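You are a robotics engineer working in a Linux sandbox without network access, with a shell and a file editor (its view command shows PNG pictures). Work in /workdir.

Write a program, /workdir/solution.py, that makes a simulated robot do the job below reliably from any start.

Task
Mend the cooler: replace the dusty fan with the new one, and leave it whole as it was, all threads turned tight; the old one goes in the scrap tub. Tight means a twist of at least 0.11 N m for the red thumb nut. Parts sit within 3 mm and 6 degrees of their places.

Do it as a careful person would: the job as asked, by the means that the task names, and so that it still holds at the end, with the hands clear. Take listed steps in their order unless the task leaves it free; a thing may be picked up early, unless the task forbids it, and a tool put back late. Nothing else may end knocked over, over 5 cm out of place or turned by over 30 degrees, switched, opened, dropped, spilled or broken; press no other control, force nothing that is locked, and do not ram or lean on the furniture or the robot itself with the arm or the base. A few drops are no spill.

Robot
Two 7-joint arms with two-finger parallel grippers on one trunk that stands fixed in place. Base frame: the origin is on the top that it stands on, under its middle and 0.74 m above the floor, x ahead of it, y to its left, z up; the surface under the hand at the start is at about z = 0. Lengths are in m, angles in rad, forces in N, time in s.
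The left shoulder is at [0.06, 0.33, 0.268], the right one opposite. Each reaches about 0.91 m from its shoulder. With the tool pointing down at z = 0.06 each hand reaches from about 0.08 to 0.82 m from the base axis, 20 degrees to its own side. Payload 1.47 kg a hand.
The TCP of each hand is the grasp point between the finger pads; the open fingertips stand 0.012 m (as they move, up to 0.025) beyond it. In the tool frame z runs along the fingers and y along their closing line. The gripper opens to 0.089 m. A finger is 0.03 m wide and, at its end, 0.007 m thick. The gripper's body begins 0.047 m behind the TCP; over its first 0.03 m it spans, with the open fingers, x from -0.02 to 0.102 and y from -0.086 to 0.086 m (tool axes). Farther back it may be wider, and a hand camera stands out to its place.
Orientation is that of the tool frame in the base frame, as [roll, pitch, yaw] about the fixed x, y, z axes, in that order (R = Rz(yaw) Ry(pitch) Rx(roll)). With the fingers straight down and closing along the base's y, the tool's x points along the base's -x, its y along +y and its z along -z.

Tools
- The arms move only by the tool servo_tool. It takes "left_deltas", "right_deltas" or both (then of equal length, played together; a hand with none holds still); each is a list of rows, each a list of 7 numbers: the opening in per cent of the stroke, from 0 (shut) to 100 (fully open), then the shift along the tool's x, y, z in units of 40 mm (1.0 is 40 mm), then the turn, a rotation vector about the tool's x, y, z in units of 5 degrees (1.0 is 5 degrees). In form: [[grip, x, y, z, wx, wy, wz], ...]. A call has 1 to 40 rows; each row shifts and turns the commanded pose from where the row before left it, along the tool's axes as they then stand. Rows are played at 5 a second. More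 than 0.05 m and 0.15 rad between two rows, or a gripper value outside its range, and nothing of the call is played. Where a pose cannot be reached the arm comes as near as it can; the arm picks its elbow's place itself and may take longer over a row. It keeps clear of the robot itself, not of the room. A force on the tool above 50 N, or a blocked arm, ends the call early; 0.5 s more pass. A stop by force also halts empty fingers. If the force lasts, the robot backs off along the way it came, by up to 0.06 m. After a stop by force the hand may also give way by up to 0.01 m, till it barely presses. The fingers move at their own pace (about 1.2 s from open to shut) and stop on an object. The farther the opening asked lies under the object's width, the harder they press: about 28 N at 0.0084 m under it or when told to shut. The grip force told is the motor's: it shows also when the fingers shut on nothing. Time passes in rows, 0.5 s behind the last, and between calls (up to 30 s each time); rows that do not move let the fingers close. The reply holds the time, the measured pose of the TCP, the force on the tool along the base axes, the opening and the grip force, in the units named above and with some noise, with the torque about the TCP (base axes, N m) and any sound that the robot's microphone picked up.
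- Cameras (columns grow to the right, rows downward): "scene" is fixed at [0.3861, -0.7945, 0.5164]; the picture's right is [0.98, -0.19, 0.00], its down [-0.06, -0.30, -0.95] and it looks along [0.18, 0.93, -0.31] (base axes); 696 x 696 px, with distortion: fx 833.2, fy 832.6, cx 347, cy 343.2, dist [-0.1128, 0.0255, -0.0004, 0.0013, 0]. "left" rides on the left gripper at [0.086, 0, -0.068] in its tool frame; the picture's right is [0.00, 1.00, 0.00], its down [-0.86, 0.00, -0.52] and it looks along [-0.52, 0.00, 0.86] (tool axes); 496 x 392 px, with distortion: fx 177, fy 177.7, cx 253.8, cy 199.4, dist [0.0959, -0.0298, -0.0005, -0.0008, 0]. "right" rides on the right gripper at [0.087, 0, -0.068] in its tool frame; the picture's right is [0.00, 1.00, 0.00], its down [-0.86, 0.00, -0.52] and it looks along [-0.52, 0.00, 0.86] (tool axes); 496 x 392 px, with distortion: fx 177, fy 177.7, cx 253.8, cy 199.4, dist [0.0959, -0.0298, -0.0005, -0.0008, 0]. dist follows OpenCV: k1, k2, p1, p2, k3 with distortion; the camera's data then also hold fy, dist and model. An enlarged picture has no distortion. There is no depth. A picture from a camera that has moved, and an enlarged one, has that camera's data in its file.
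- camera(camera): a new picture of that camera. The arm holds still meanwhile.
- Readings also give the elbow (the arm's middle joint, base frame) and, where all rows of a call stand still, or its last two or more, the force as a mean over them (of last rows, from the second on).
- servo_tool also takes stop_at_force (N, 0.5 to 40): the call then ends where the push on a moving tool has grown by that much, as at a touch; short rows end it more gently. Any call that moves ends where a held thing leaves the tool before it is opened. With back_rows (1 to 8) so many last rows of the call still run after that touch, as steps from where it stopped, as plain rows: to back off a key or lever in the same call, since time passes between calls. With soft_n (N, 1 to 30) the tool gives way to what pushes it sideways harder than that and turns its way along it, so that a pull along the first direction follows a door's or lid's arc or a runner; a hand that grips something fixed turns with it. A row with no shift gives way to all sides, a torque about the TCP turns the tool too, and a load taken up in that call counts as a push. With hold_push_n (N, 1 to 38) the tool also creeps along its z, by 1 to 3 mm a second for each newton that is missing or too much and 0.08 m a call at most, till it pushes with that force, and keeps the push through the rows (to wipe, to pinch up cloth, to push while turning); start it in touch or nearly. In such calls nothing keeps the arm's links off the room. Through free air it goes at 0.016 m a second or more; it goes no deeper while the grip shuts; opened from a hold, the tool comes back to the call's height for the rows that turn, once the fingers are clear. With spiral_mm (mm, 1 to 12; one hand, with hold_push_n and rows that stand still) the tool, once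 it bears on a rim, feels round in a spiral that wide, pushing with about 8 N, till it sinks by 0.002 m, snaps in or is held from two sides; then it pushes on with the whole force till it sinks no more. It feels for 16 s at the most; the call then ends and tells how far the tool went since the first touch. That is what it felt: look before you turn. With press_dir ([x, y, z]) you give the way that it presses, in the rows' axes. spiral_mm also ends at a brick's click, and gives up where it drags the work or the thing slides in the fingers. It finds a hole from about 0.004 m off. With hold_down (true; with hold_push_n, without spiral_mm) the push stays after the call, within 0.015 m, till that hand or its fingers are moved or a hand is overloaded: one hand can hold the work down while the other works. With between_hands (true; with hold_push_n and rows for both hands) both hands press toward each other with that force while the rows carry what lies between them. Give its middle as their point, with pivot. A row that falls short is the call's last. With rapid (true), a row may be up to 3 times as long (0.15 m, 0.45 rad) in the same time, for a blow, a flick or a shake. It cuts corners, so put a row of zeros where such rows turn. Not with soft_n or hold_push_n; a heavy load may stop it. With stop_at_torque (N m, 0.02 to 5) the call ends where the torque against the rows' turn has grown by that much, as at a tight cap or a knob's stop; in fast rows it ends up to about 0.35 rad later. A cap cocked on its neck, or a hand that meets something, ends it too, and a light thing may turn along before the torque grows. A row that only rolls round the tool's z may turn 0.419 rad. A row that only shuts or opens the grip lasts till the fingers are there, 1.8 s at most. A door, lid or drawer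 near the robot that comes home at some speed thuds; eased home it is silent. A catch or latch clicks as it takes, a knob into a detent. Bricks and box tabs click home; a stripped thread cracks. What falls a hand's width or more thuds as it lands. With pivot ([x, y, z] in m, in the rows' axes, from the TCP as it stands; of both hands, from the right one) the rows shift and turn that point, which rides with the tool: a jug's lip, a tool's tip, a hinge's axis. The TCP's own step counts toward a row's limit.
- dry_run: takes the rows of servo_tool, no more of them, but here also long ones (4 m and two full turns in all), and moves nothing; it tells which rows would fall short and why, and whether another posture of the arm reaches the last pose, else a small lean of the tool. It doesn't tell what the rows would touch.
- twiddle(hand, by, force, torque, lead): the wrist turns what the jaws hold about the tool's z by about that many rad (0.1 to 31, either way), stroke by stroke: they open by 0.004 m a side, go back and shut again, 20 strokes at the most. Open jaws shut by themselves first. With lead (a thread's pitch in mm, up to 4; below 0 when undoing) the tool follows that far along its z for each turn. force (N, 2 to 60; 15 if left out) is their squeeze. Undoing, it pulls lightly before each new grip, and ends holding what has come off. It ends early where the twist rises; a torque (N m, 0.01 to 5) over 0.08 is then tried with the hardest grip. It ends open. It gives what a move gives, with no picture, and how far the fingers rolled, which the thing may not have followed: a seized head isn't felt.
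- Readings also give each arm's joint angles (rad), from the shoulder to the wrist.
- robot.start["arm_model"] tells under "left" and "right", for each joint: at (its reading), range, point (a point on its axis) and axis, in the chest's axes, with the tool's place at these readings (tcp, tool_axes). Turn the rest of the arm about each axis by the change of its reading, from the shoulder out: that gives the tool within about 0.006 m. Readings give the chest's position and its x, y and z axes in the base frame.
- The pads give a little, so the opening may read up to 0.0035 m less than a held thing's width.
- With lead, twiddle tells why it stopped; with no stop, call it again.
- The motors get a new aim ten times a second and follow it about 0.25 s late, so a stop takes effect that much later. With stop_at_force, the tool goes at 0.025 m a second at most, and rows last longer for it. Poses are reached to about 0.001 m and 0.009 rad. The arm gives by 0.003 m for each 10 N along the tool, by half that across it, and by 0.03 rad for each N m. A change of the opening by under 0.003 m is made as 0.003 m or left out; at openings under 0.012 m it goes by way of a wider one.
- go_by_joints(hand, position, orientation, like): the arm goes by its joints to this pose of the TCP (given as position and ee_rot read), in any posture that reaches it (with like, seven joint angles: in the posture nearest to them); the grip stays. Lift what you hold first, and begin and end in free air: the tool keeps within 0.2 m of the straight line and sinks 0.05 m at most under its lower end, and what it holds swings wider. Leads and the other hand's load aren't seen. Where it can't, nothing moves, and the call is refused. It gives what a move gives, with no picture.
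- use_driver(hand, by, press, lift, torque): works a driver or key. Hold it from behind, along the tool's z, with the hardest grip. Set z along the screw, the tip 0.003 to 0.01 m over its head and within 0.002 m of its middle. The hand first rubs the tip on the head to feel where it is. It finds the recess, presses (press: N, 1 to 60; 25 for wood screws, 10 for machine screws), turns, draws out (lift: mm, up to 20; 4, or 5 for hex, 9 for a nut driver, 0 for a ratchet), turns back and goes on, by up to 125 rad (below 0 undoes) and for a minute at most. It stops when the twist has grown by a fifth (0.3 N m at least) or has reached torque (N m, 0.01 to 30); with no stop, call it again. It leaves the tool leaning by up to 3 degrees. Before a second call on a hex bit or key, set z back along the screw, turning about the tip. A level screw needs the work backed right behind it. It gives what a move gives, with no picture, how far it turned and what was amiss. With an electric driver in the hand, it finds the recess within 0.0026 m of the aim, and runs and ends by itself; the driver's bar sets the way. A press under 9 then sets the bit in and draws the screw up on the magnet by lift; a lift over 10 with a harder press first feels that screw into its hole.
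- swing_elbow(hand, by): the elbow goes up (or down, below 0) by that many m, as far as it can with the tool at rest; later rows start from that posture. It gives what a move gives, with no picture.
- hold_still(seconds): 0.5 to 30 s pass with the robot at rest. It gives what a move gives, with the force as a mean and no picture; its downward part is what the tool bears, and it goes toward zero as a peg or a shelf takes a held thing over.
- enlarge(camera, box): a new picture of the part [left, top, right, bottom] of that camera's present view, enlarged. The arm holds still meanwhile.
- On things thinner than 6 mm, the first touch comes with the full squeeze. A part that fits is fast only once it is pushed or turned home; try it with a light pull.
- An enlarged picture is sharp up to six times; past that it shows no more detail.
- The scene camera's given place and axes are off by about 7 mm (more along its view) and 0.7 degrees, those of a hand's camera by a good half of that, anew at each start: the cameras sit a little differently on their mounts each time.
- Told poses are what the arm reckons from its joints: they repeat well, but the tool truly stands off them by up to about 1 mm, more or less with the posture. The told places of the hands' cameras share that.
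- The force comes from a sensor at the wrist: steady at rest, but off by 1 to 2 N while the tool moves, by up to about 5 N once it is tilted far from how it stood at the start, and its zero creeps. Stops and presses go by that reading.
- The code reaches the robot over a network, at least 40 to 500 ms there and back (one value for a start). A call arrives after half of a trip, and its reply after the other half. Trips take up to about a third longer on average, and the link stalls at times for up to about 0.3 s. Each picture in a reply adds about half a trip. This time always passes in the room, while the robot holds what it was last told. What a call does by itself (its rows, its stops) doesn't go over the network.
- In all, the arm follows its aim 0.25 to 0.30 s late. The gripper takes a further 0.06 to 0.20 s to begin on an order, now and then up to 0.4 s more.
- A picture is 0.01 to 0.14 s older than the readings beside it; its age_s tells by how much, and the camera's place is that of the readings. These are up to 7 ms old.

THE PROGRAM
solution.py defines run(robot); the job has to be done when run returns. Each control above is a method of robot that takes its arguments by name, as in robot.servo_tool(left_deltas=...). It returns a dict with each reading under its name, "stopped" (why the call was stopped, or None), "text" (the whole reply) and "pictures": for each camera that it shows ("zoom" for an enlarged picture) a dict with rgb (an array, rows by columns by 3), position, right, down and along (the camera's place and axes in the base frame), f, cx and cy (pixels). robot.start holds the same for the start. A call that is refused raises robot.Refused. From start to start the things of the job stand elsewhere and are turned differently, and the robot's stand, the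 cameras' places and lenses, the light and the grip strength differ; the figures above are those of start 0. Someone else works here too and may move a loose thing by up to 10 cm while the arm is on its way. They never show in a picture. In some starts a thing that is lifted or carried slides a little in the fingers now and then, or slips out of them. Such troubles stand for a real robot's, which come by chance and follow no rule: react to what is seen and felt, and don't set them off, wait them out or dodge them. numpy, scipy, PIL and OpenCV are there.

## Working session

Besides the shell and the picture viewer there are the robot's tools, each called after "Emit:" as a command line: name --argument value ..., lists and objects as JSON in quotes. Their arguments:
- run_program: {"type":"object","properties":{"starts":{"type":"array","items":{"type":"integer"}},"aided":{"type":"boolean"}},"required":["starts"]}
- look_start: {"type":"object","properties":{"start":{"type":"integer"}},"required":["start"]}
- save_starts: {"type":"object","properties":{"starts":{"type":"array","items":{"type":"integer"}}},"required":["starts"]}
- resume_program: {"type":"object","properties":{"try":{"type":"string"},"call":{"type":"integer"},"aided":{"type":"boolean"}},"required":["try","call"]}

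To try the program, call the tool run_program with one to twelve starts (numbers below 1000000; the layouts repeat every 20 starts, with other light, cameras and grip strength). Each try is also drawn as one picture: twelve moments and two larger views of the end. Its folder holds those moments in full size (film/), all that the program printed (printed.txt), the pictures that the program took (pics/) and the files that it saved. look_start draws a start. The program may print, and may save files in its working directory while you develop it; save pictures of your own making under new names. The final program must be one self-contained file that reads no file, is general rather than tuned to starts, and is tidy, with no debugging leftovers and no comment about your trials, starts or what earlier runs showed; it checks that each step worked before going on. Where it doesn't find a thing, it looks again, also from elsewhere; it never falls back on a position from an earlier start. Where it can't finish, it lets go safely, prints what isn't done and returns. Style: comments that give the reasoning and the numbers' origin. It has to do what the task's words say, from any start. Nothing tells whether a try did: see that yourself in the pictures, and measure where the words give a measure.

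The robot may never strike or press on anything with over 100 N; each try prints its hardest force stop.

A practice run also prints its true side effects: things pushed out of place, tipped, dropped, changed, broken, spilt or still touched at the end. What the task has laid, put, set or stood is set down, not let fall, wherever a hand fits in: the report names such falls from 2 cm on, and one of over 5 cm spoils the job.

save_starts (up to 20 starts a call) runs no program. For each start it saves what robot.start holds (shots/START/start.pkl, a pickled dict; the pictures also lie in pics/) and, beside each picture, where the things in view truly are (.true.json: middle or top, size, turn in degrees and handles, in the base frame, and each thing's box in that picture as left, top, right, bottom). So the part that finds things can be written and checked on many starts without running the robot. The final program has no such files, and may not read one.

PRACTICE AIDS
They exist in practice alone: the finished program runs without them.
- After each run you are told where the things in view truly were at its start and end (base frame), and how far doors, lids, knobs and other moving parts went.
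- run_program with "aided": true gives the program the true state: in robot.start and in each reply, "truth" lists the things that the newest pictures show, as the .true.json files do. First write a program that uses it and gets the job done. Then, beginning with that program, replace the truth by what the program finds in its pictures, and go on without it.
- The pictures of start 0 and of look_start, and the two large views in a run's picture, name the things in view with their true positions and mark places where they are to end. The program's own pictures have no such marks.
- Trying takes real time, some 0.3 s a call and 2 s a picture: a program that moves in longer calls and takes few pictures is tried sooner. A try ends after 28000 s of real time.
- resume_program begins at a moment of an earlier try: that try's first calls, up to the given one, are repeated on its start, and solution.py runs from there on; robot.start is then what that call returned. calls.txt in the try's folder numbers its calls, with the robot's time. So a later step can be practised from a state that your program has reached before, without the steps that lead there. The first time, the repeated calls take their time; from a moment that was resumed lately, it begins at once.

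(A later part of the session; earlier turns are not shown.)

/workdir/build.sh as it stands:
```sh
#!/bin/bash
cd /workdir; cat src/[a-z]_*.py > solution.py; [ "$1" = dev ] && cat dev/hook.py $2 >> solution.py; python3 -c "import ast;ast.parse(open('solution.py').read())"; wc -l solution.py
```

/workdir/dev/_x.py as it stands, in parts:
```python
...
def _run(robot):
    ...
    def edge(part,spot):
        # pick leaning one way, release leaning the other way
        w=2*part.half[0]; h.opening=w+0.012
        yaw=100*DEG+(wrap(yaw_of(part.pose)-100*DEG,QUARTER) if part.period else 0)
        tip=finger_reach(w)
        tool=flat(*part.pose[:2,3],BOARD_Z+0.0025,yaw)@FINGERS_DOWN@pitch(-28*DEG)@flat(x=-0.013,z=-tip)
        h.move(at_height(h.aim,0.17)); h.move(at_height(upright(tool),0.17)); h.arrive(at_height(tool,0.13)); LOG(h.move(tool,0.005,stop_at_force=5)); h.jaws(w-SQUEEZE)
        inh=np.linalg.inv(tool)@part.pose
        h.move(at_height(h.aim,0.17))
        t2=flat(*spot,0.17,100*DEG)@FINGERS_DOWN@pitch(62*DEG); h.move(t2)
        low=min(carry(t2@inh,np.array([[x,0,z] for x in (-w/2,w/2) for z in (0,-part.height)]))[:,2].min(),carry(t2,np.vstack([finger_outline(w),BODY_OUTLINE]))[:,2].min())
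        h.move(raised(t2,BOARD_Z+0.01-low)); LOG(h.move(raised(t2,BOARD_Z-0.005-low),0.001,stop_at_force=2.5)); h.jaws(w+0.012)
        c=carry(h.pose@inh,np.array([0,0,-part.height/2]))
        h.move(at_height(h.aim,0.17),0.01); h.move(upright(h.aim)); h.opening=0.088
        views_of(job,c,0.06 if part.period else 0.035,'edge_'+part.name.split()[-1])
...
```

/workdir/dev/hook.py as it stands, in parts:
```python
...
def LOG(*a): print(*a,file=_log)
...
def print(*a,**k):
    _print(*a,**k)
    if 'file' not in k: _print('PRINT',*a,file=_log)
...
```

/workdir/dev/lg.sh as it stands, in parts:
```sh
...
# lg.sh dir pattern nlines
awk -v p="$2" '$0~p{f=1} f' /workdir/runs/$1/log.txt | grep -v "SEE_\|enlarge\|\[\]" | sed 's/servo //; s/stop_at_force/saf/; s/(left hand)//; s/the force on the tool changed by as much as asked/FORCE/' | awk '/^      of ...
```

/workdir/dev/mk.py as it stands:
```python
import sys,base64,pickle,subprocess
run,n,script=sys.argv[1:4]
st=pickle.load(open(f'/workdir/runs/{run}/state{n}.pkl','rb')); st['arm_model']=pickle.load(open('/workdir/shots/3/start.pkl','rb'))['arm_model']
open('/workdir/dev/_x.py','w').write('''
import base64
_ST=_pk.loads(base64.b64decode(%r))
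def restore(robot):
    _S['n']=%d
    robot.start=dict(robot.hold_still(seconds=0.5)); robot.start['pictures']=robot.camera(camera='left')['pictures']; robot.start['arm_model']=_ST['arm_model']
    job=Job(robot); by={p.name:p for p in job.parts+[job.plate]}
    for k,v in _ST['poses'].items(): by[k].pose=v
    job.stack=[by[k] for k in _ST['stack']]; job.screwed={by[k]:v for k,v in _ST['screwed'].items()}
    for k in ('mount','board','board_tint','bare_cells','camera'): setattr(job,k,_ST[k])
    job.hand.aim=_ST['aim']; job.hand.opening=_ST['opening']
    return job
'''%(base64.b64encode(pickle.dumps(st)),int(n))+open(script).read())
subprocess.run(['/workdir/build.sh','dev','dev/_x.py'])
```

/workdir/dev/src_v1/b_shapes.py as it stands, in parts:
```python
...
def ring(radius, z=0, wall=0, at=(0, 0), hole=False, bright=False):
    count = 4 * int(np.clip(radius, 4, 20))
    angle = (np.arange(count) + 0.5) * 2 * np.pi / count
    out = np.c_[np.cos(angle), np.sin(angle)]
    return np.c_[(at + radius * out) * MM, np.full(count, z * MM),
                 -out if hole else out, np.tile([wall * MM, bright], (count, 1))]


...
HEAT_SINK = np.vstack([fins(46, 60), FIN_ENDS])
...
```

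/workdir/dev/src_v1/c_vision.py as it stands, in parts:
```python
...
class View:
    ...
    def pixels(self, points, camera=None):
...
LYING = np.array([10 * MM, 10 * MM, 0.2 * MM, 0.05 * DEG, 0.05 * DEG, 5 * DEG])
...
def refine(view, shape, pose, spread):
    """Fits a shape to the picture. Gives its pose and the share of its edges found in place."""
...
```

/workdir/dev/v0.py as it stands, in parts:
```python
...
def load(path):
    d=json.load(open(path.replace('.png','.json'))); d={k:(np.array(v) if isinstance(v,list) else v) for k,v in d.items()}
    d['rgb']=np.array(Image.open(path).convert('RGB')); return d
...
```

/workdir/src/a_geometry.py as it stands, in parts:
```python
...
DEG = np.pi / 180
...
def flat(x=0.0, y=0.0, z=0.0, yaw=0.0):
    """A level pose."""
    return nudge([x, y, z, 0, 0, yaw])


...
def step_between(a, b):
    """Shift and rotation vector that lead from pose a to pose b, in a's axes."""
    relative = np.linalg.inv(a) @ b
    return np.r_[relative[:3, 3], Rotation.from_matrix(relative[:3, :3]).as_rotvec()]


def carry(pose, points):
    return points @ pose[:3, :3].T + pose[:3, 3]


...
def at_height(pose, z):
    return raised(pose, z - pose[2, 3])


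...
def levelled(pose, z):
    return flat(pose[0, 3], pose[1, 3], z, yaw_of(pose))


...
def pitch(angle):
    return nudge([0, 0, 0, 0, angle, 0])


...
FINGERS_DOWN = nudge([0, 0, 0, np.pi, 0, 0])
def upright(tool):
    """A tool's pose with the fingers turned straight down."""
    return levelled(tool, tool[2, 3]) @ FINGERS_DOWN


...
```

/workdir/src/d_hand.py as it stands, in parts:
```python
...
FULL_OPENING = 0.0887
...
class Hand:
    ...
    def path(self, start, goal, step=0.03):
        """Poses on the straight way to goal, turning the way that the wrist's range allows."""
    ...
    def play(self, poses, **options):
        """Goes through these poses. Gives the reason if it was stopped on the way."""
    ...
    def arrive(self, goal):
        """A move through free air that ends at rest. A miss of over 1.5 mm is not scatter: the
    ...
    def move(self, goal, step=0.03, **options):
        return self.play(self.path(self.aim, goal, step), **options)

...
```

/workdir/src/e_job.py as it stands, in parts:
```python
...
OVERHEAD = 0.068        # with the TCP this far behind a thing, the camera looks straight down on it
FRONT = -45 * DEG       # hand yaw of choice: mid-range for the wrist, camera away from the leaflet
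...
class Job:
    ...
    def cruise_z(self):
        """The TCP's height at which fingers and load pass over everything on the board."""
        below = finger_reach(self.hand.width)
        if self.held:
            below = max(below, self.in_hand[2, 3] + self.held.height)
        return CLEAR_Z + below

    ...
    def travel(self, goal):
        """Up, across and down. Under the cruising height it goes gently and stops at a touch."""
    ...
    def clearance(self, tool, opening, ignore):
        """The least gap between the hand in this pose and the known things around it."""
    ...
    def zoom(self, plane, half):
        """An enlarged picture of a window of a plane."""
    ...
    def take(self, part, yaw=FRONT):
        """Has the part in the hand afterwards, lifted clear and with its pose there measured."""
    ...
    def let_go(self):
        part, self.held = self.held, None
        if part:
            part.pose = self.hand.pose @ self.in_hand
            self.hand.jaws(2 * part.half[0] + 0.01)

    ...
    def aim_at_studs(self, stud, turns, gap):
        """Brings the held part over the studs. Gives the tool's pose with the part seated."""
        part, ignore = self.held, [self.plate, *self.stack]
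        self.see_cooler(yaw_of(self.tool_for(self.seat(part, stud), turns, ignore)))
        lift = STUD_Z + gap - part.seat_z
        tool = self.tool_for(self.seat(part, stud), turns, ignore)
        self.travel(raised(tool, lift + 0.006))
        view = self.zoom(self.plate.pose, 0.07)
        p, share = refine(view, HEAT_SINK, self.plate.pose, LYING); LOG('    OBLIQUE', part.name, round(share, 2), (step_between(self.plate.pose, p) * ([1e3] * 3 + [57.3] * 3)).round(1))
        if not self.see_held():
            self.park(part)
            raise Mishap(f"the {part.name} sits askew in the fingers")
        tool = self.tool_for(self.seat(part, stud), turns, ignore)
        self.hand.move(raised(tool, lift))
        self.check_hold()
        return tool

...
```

```bash
cd /workdir && grep -h twidd runs/024_start{103,109,114}/log.txt | grep "'by': 31" | sed "s/{.*}//; s/ r=.*J=\[[^]]*\]//" | cut -c1-200 | head -8
python3 - <<'E'
import sys; sys.path.insert(0,'dev'); from ed import *
sub('src/e_job.py',("""        view = self.zoom(self.plate.pose, 0.07)
        p, share = refine(view, HEAT_SINK, self.plate.pose, LYING); LOG('    OBLIQUE', part.name, round(share, 2), (step_between(self.plate.pose, p) * ([1e3] * 3 + [57.3] * 3)).round(1))
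""",""))
E
cat > dev/x_drop.py <<'E'
import pickle
def views_around(job,place):
    job.hand.opening=FULL_OPENING; out=[]
    mid=levelled(place,0.04)
    tools=[flat(*mid[:2,3],0.24,FRONT)@flat(x=-OVERHEAD)@FINGERS_DOWN]
    tools+=[flat(*mid[:3,3],yaw*DEG)@FINGERS_DOWN@pitch(-15*DEG)@flat(0.054,0,-0.164) for yaw in (-145,-90,-35,20,75)]
    for tool in tools:
        if job.clearance(tool,FULL_OPENING,())<0.02: continue
        job.hand.arrive(tool)
        pts=carry(flat(*mid[:2,3]),np.vstack([ring(130,z)[:,:3] for z in (8,60)]+[ring(70,110)[:,:3]]))
        px=job.wide.pixels(pts,job.hand.pose@job.camera@job.mount); lo=np.clip(px.min(0),0,[456,352]); hi=np.clip(px.max(0),lo+39,[495,391])
        r=job.robot.enlarge(camera='left',box=[int(v) for v in (*lo,*hi)]); out.append(dict(r['pictures']['zoom'])); tr=r.get('truth')
        _S.setdefault('all',{}).update({(t['name'],t.get('id',i if 'nut' in t['name'] else 0)):t for i,t in enumerate(tr or [])})
    return out
def _run(robot):
    job=restore(robot); h=job.hand; rng=np.random.default_rng(SEED)
    for part in [p for p in (job.new_fan,job.filter,job.guard,*job.nuts) if p not in job.stack]:
        try:
            job.take(part)
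            r=0.025 if part.period else 0.0
            xy=rng.uniform(-1,1,2)*[0.07+r,0.05+r]
            at=job.plate.pose@flat(*xy)
            job.travel(flat(*at[:2,3],job.cruise_z()+0.004,rng.uniform(-90,60)*DEG)@FINGERS_DOWN)
            job.let_go(); h.play([h.aim]*4)
        except Mishap as e: LOG(e); job.held=None; at=h.pose
        part.pose=None; h.move(at_height(h.aim,0.18)); _S['all']={}
        pics=views_around(job,at); h.move(upright(h.aim))
        pickle.dump(dict(pics=pics,truth=list(_S['all'].values()),mount=job.mount,centre=at[:3,3],plate=job.plate.pose,name=part.name,stack=[p.name for p in job.stack],known={p.name:p.pose for p in job.parts}),open('drop_%s.pkl'%part.name.replace(' ','_'),'wb'))
E
(echo "SEED=1"; cat dev/x_drop.py) > dev/x_a.py; python3 dev/mk.py 024_start109 109 dev/x_a.py
```

```text
  #187 t636 twidd n0  p=[0.594, 0.1744, 0.1218]  fingers rolled: 17.453
  #188 t682 twidd n0  p=[0.5937, 0.1744, 0.1213] the twist at the wrist rose to the torque asked for fingers rolled: 8.535
  #211 t781 twidd n0  p=[0.5844, 0.2456, 0.1241]  fingers rolled: 17.279
  #212 t828 twidd n0  p=[0.5844, 0.2458, 0.1231] the twist at the wrist rose to the torque asked for fingers rolled: 8.535
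  #185 t638 twidd n0  p=[0.4697, 0.2851, 0.1253]  fingers rolled: 16.581
  #186 t693 twidd n0  p=[0.4696, 0.2848, 0.1241] the twist at the wrist rose to the torque asked for fingers rolled: 9.844
  #208 t788 twidd n0  p=[0.4784, 0.3562, 0.124]  fingers rolled: 16.406
  #209 t843 twidd n0  p=[0.4782, 0.3557, 0.122] the twist at the wrist rose to the torque asked for fingers rolled: 9.861
1303 solution.py
```

Emit:
resume_program --try "024_start109" --call 109 --aided true

```text
start 109: the program ran to its end; ended at 613 s after 108 calls; force stops 0; side effects: none; picture: runs/028_start109/film.png
truly, at the start (base frame, m): dummy load middle [0.479, 0.32, 0.053], turned 38.0 degrees; new fan middle [0.479, 0.142, 0.021], turned 129.0 degrees; blue dust filter middle [0.477, 0.322, 0.082], turned 38.0 degrees; white finger guard middle [0.477, 0.322, 0.09], turned 38.0 degrees; red thumb nut middle [0.473, 0.287, 0.1], turned 38.0 degrees; red thumb nut middle [0.481, 0.357, 0.1], turned 38.0 degrees; dusty fan middle [0.477, 0.322, 0.066], turned 38.0 degrees; scrap tub top [0.713, 0.428, 0.012], turned 44.0 degrees; cooler leaflet middle [0.317, 0.527, 0.133], turned 44.0 degrees; cooler project board middle [0.552, 0.3, 0.004], turned 44.0 degrees; yellow banana plug middle [0.14, 0.02, 0.007], turned 45.0 degrees; scrap tub middle [0.713, 0.428, 0.022], turned 44.0 degrees
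truly, at the end (base frame, m): dummy load middle [0.478, 0.32, 0.053], turned 38.0 degrees; new fan middle [0.449, 0.463, 0.018], turned -97.0 degrees; blue dust filter middle [0.573, 0.375, 0.016], turned 51.0 degrees; white finger guard middle [0.56, 0.38, 0.024], turned -32.0 degrees; red thumb nut middle [0.353, 0.252, 0.014], turned 66.0 degrees; red thumb nut middle [0.579, 0.423, 0.014], turned 30.0 degrees; dusty fan middle [0.712, 0.428, 0.025], turned 44.0 degrees; scrap tub top [0.713, 0.428, 0.012], turned 44.0 degrees; scrap tub middle [0.713, 0.428, 0.022], turned 44.0 degrees; cooler project board middle [0.552, 0.3, 0.004], turned 44.0 degrees; cooler leaflet middle [0.317, 0.527, 0.133], turned 44.0 degrees; folded orange t-shirt middle [0.909, 0.73, 0.029], turned 46.0 degrees; folded orange t-shirt middle [0.893, 0.739, 0.009], turned 44.0 degrees
sim time 613.3 calls 217 cpu 1
```

```bash
cd /workdir && cat > dev/show.py <<'E'
import pickle,sys,glob,numpy as np
from PIL import Image
rows=[]
for f in sys.argv[1:]:
    d=pickle.load(open(f,'rb')); key=d['name'].split()[-1]
    print(d['name'],np.round(d['centre'],3),len(d['pics']),[(t['centre'],t['yaw'],t['tilt']) for t in d['truth'] if key in t['name'] and 'centre' in t and 'dusty' not in t['name']][:4])
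    rows.append([Image.fromarray(p['rgb']).resize((260,204)) for p in d['pics']])
W=Image.new('RGB',(260*6,204*len(rows)))
for j,r in enumerate(rows):
    for i,m in enumerate(r): W.paste(m,(260*i,204*j))
W.save('/workdir/view/m.png')
E
python3 dev/show.py runs/028_start109/drop_{new_fan,dust_filter,finger_guard,first_thumb_nut,second_thumb_nut}.pkl
```

```text
new fan [0.436 0.376 0.053] 3 [([0.449, 0.463, 0.018], -97.0, 173)]
dust filter [0.56  0.352 0.053] 6 [([0.566, 0.371, 0.016], 52.0, 6)]
finger guard [0.533 0.349 0.053] 6 [([0.559, 0.38, 0.025], -31.0, 6)]
first thumb nut [0.408 0.301 0.053] 5 [([0.353, 0.252, 0.014], 66.0, 0), ([0.577, 0.422, 0.014], 30.0, 0)]
second thumb nut [0.577 0.423 0.049] 6 [([0.353, 0.252, 0.014], 66.0, 0), ([0.579, 0.423, 0.014], 30.0, 0)]
```

View /workdir/view/m.png

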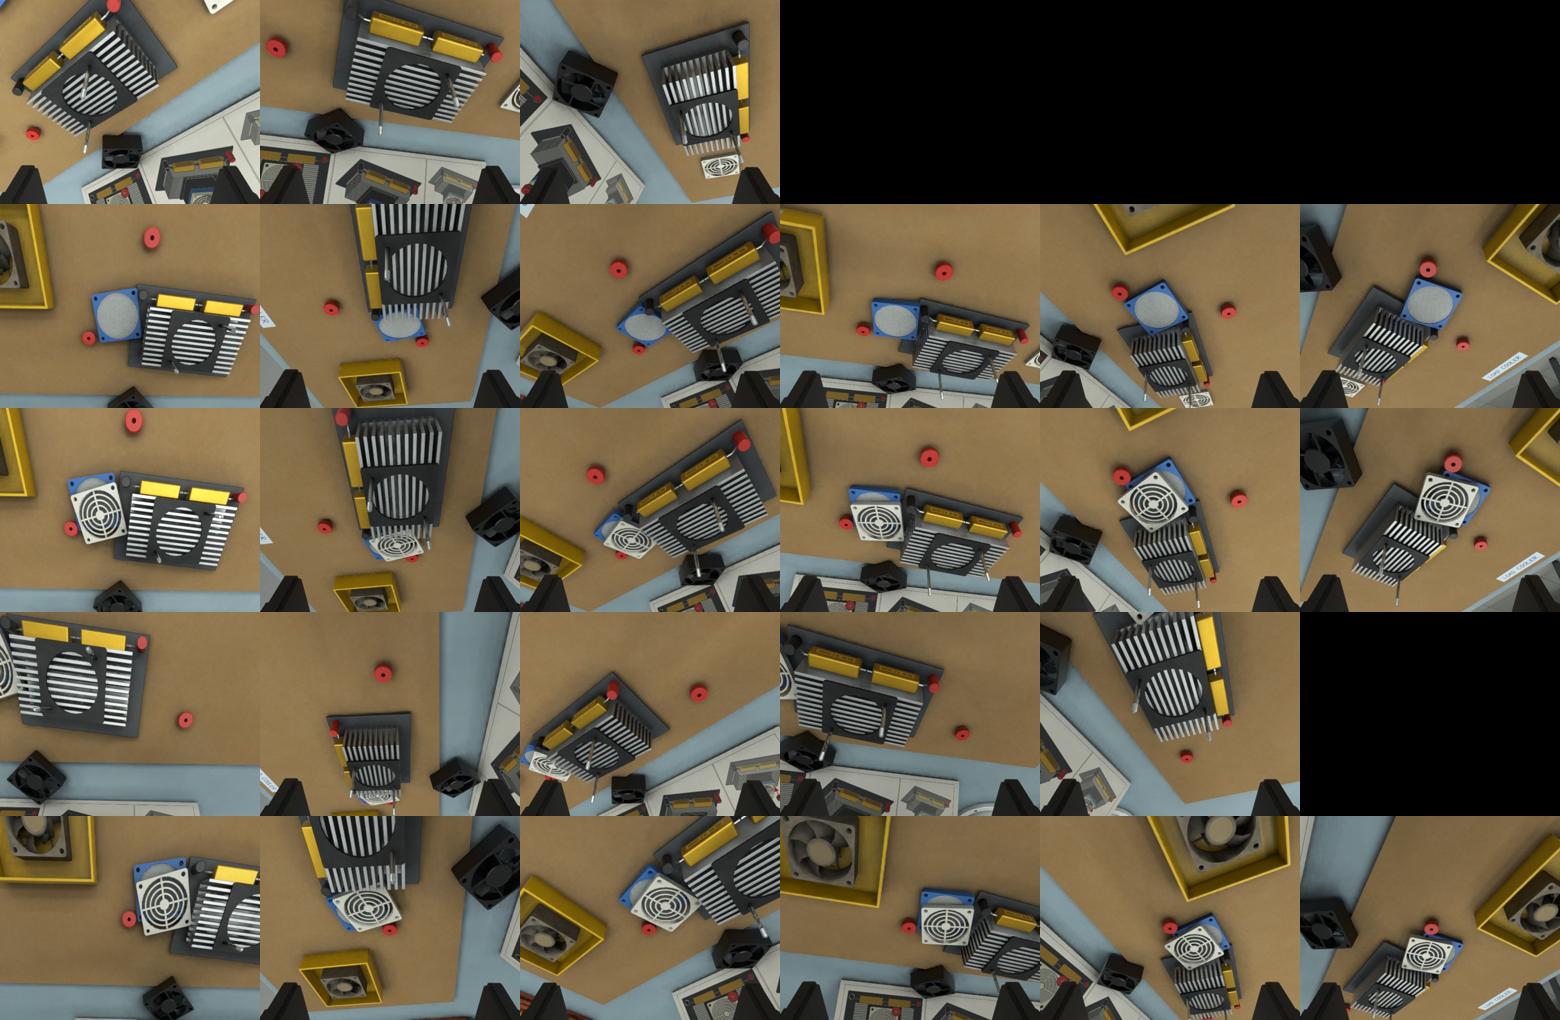

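```bash
cd /workdir && python3 - <<'E'
import json,glob,numpy as np
for s in sorted(glob.glob('shots/*'),key=lambda s:int(s.split('/')[1]))[:20]:
    T={}
    for f in glob.glob(s+'/pics/*.true.json'):
        d=json.load(open(f)); d=d if isinstance(d,list) else d.get('things',d)
        for t in d: T.setdefault(t['name'],t)
    b=T['cooler project board']; l=T.get('cooler leaflet'); c=T['dummy load']
    a=np.radians(b['yaw']); R=np.array([[np.cos(a),np.sin(a)],[-np.sin(a),np.cos(a)]])
    g=lambda t:(R@(np.array(t.get('centre',t.get('top'))[:2])-b['centre'][:2])).round(3)
    print(s[6:],b['yaw'],'leaf',g(l),l['size'],l['yaw'],'cool',g(c),c['yaw'],'fan',g(T['new fan']),'tub',g(T['scrap tub']))
E
(echo "SEED=2"; cat dev/x_drop.py) > dev/x_a.py; python3 dev/mk.py 024_start109 127 dev/x_a.py
```

```text
0 45.0 leaf [0.088 0.327] [0.42, 0.193, 0.265] 35.0 cool [-0.032  0.045] 4.0 fan [-0.181 -0.038] tub [ 0.205 -0.02 ]
1 46.0 leaf [0.046 0.332] [0.42, 0.193, 0.265] 57.0 cool [ 0.011 -0.017] 62.0 fan [-0.251 -0.055] tub [ 0.205 -0.022]
2 44.0 leaf [0.003 0.314] [0.42, 0.193, 0.265] 50.0 cool [-0.028  0.006] 53.0 fan [-0.213 -0.071] tub [ 0.205 -0.019]
3 47.0 leaf [0.094 0.295] [0.42, 0.193, 0.265] 42.0 cool [-0.037 -0.091] 51.0 fan [-0.117  0.035] tub [0.085 0.086]
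4 45.0 leaf [0.068 0.321] [0.42, 0.193, 0.265] 43.0 cool [-0.024 -0.021] 62.0 fan [0.028 0.12 ] tub [ 0.205 -0.018]
5 45.0 leaf [0.042 0.32 ] [0.42, 0.193, 0.265] 39.0 cool [ 0.006 -0.016] 48.0 fan [-0.179  0.032] tub [ 0.205 -0.02 ]
6 45.0 leaf [-0.014  0.328] [0.42, 0.193, 0.265] 42.0 cool [-0.034  0.038] 63.0 fan [-0.116 -0.099] tub [ 0.205 -0.018]
7 43.0 leaf [-0.001  0.321] [0.42, 0.193, 0.265] 52.0 cool [0.028 0.045] 96.0 fan [-0.207 -0.056] tub [ 0.205 -0.019]
8 46.0 leaf [0.061 0.323] [0.42, 0.193, 0.265] 46.0 cool [-0.029 -0.048] 49.0 fan [-0.07   0.099] tub [ 0.205 -0.019]
9 44.0 leaf [-0.011  0.327] [0.42, 0.193, 0.265] 44.0 cool [-0.039  0.065] 38.0 fan [-0.162 -0.063] tub [ 0.205 -0.02 ]
10 45.0 leaf [0.023 0.305] [0.42, 0.193, 0.265] 46.0 cool [0.037 0.066] 52.0 fan [-0.108  0.12 ] tub [ 0.205 -0.021]
11 46.0 leaf [-0.03   0.306] [0.42, 0.193, 0.265] 44.0 cool [-0.018  0.059] 46.0 fan [-0.262 -0.005] tub [-0.061 -0.089]
12 45.0 leaf [-0.008  0.326] [0.42, 0.193, 0.265] 46.0 cool [-0.035  0.022] 27.0 fan [-0.19  -0.091] tub [ 0.205 -0.018]
13 43.0 leaf [0.09  0.302] [0.42, 0.193, 0.265] 43.0 cool [-0.041 -0.081] 53.0 fan [-0.086  0.05 ] tub [0.11  0.099]
14 45.0 leaf [-0.029  0.292] [0.42, 0.193, 0.265] 44.0 cool [-0.039  0.025] 33.0 fan [-0.209 -0.023] tub [ 0.204 -0.021]
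15 44.0 leaf [0.058 0.339] [0.42, 0.193, 0.265] 34.0 cool [-0.033  0.045] 63.0 fan [-0.262 -0.04 ] tub [ 0.205 -0.02 ]
16 45.0 leaf [0.119 0.317] [0.42, 0.193, 0.265] 34.0 cool [ 0.041 -0.044] 52.0 fan [-0.125  0.11 ] tub [ 0.205 -0.021]
17 43.0 leaf [0.066 0.333] [0.42, 0.193, 0.265] 57.0 cool [0.029 0.071] 30.0 fan [ 0.018 -0.059] tub [ 0.205 -0.019]
18 46.0 leaf [0.035 0.331] [0.42, 0.193, 0.265] 44.0 cool [0.004 0.054] 48.0 fan [-0.138 -0.08 ] tub [ 0.205 -0.018]
19 46.0 leaf [0.038 0.298] [0.42, 0.193, 0.265] 48.0 cool [0.026 0.048] 77.0 fan [-0.26  -0.037] tub [ 0.205 -0.019]
1303 solution.py
```

Emit:
resume_program --try "024_start109" --call 127 --aided true

```text
start 109: the program ran to its end; ended at 627 s after 100 calls; force stops 0; side effects: none; picture: runs/029_start109/film.png
truly, at the start (base frame, m): dummy load middle [0.479, 0.32, 0.053], turned 38.0 degrees; new fan middle [0.479, 0.142, 0.021], turned 129.0 degrees; blue dust filter middle [0.477, 0.322, 0.082], turned 38.0 degrees; white finger guard middle [0.477, 0.322, 0.09], turned 38.0 degrees; red thumb nut middle [0.473, 0.287, 0.1], turned 38.0 degrees; red thumb nut middle [0.481, 0.357, 0.1], turned 38.0 degrees; dusty fan middle [0.477, 0.322, 0.066], turned 38.0 degrees; scrap tub top [0.713, 0.428, 0.012], turned 44.0 degrees; cooler leaflet middle [0.317, 0.527, 0.133], turned 44.0 degrees; cooler project board middle [0.552, 0.3, 0.004], turned 44.0 degrees; yellow banana plug middle [0.14, 0.02, 0.007], turned 45.0 degrees; scrap tub middle [0.713, 0.428, 0.022], turned 44.0 degrees
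truly, at the end (base frame, m): dummy load middle [0.478, 0.32, 0.053], turned 38.0 degrees; new fan middle [0.476, 0.322, 0.066], turned 128.0 degrees; blue dust filter middle [0.489, 0.232, 0.03], turned 180.0 degrees; white finger guard middle [0.391, 0.298, 0.032], turned 30.0 degrees; red thumb nut middle [0.596, 0.284, 0.014], turned 30.0 degrees; red thumb nut middle [0.576, 0.423, 0.014], turned 25.0 degrees; dusty fan middle [0.712, 0.428, 0.025], turned 44.0 degrees; scrap tub top [0.713, 0.428, 0.012], turned 44.0 degrees; scrap tub middle [0.713, 0.428, 0.022], turned 44.0 degrees; cooler project board middle [0.552, 0.3, 0.004], turned 44.0 degrees; cooler leaflet middle [0.317, 0.527, 0.133], turned 44.0 degrees; folded orange t-shirt middle [0.909, 0.73, 0.029], turned 46.0 degrees; folded orange t-shirt middle [0.893, 0.739, 0.009], turned 44.0 degrees
sim time 626.9 calls 227 cpu 7
```

```bash
cd /workdir && python3 dev/show.py runs/029_start109/drop_{dust_filter,finger_guard,first_thumb_nut,second_thumb_nut}.pkl; grep -n "Mishap\|does not\|did not\|met some\|slipped" runs/029_start109/log.txt runs/028_start109/log.txt | cut -c1-200
```

```text
dust filter [0.42  0.257 0.3  ] 6 [([0.489, 0.232, 0.03], 180.0, 25)]
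finger guard [0.406 0.285 0.053] 5 [([0.391, 0.298, 0.032], 30.0, 46)]
first thumb nut [0.545 0.332 0.24 ] 6 [([0.596, 0.284, 0.014], 30.0, 0), ([0.576, 0.421, 0.014], 29.0, 0)]
second thumb nut [0.527 0.469 0.24 ] 3 [([0.596, 0.284, 0.014], 30.0, 0), ([0.576, 0.423, 0.014], 25.0, 0)]
runs/029_start109/log.txt:56:the dust filter slipped out of the fingers
runs/029_start109/log.txt:139:the first thumb nut slipped out of the fingers
runs/029_start109/log.txt:182:the second thumb nut slipped out of the fingers
runs/028_start109/log.txt:169:the fingers met something beside the second thumb nut
```

View /workdir/view/m.png

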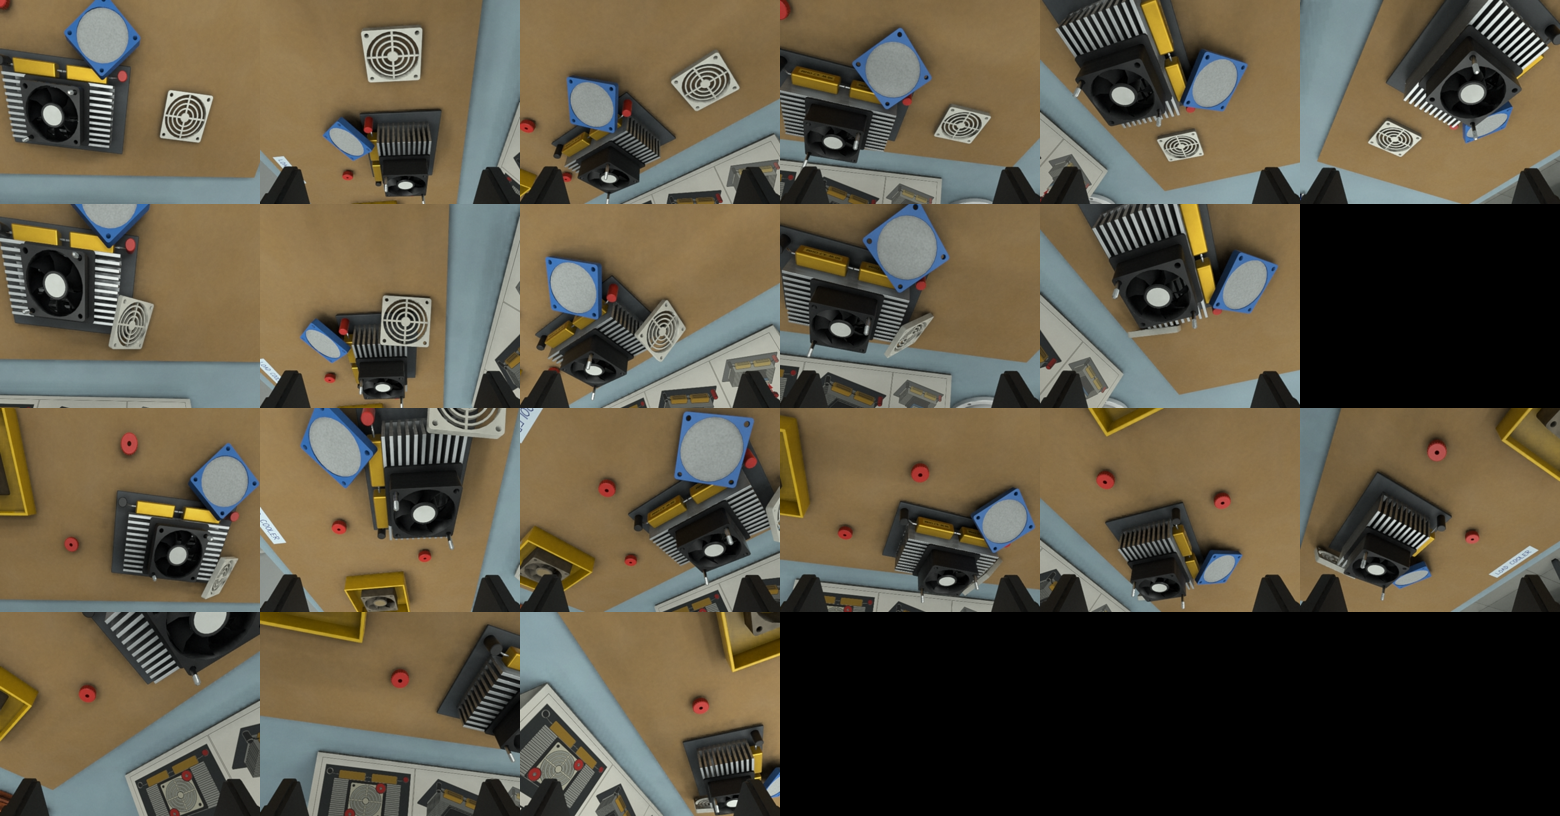

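```bash
cd /workdir && sed -n '118,133p;163,175p' runs/029_start109/log.txt | grep -v "enlarge" | sed 's/servo //; s/stop_at_force/saf/; s/(left hand)//' | awk '/^      off/{printf "%s", substr($0,6); next} {printf "\n%s", $0}' | cut -c1-220; grep -n "left the tool" runs/029_start109/log.txt | cut -c1-200
```

```text
 off [ 0.  -0.6 -0. ] [0.2 0.1 0.2]
GRASP first thumb nut 
  #188 t571 n12  p=[0.5932, 0.2836, 0.1233] r=[-180.     0.5  -60. ] F=[-0.8, 0.3, 0.5] Mz=0.0 w=0.034 g=0.1 J=[ 23 -20   8 -61]  off [-0.4  0.1 -1. ] [ 0.  -0.5  0.1]
  #189 t574 n7 {'saf': 6} p=[0.5932, 0.2838, 0.0647] r=[-180.     0.5  -59.9] F=[-0.3, 0.3, 0.1] Mz=0.0 w=0.034 g=0.1 J=[ 22 -18  11 -62]  off [-0.4  0.3 -0.6] [ 0.  -0.5 -0. ]
    see first thumb nut [0.9] (0.5937 0.2834 0.0200 y120.1 t0.0) ERR [-0.3 -0.6 -0. ] yaw 0.0 tilt 0
  #191 t576 n7 {'saf': 6} p=[0.5931, 0.2838, 0.0369] r=[-180.     0.5  -59.9] F=[-0.5, 0.4, 0.2] Mz=0.0 w=0.034 g=0.1 J=[ 21 -17  12 -63]  off [-0.6  0.4 -0.6] [ 0.  -0.5 -0. ]
  #192 t578 n1  p=[0.593, 0.2839, 0.037] r=[-179.6    0.3  -59.9] F=[-0.2, 0.1, 0.3] Mz=0.01 w=0.0188 g=22.3 J=[ 21 -17  12 -63]  off [-0.7  0.5 -0.5] [ 0.4 -0.3 -0. ]
  #193 t579 n7  p=[0.5932, 0.2828, 0.1037] r=[-179.7    0.2  -59.9] F=[-1.0, 0.1, 0.2] Mz=-0.01 w=0.0096 g=0.0 J=[ 22 -18   8 -61] stopped in row 5 : the held thing left the tool; the commanded pose is now the measured o
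  #194 t580 n3  p=[0.5931, 0.283, 0.137] r=[-179.8    0.3  -59.9] F=[-0.6, 0.4, 0.2] Mz=-0.02 w=0.0096 g=0.1 J=[ 22 -18   7 -60]  off [-0.1  0.2  0.1] [-0.1 -0.1  0. ]
SEARCH first thumb nut
  #211 t604 n12  p=[0.5757, 0.42, 0.1239] r=[-179.8   -0.1    0.2] F=[-0.6, 0.3, 0.0] Mz=-0.01 w=0.0336 g=0.1 J=[ 20 -32  13 -19]  off [-0.6  0.3 -0.4] [0.2 0.1 0. ]
  #212 t608 n7 {'saf': 6} p=[0.5757, 0.4201, 0.0654] r=[-179.9    0.     0.2] F=[-0.6, -0.1, 0.3] Mz=0.01 w=0.0336 g=0.2 J=[ 19 -31  19 -23]  off [-0.6  0.4  0.1] [0.1 0.  0. ]
    see second thumb nut [0.89] (0.5761 0.4203 0.0200 y120.2 t0.0) ERR [ 0.1 -0.7 -0. ] yaw 0.0 tilt 0
  #214 t610 n7 {'saf': 6} p=[0.5757, 0.4211, 0.0374] r=[-179.9    0.     0.2] F=[-0.6, 0.0, 0.1] Mz=0.0 w=0.0336 g=0.0 J=[ 17 -28  21 -25]  off [-0.4  0.8 -0.1] [ 0.1 -0.   0. ]
  #215 t611 n1  p=[0.5752, 0.4208, 0.0383] r=[-179.9    0.     0.2] F=[-0.5, -0.1, 0.3] Mz=-0.01 w=0.0188 g=23.5 J=[ 17 -29  21 -25]  off [-0.9  0.5  0.8] [ 0.1 -0.   0. ]
  #216 t613 n7  p=[0.575, 0.4207, 0.1267] r=[-179.9   -0.1    0.2] F=[-0.5, -0.2, 0.0] Mz=-0.01 w=0.0092 g=0.1 J=[ 20 -33  13 -19] stopped in row 7 : the held thing left the tool; the commanded pose is now the measured o
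  #217 t614 n1  p=[0.5745, 0.4209, 0.1365] r=[-179.9   -0.1    0.2] F=[-0.8, 0.1, 0.1] Mz=-0.02 w=0.0092 g=0.1 J=[ 21 -33  12 -19]  off [-0.5  0.2 -0.4] [0. 0. 0.]
18:  #137 t493 servo n13  p=[0.4592, 0.2695, 0.1404] r=[179.8   0.1  32.1] F=[-0.2, 0.4, 0.1] Mz=0.01 w=0.0508 g=0.0 J=[ 8  1  0 41] stopped in row 13 (left hand): the held thing left the tool; the co
130:  #193 t579 servo n7  p=[0.5932, 0.2828, 0.1037] r=[-179.7    0.2  -59.9] F=[-1.0, 0.1, 0.2] Mz=-0.01 w=0.0096 g=0.0 J=[ 22 -18   8 -61] stopped in row 5 (left hand): the held thing left the tool;
173:  #216 t613 servo n7  p=[0.575, 0.4207, 0.1267] r=[-179.9   -0.1    0.2] F=[-0.5, -0.2, 0.0] Mz=-0.01 w=0.0092 g=0.1 J=[ 20 -33  13 -19] stopped in row 7 (left hand): the held thing left the tool;
```

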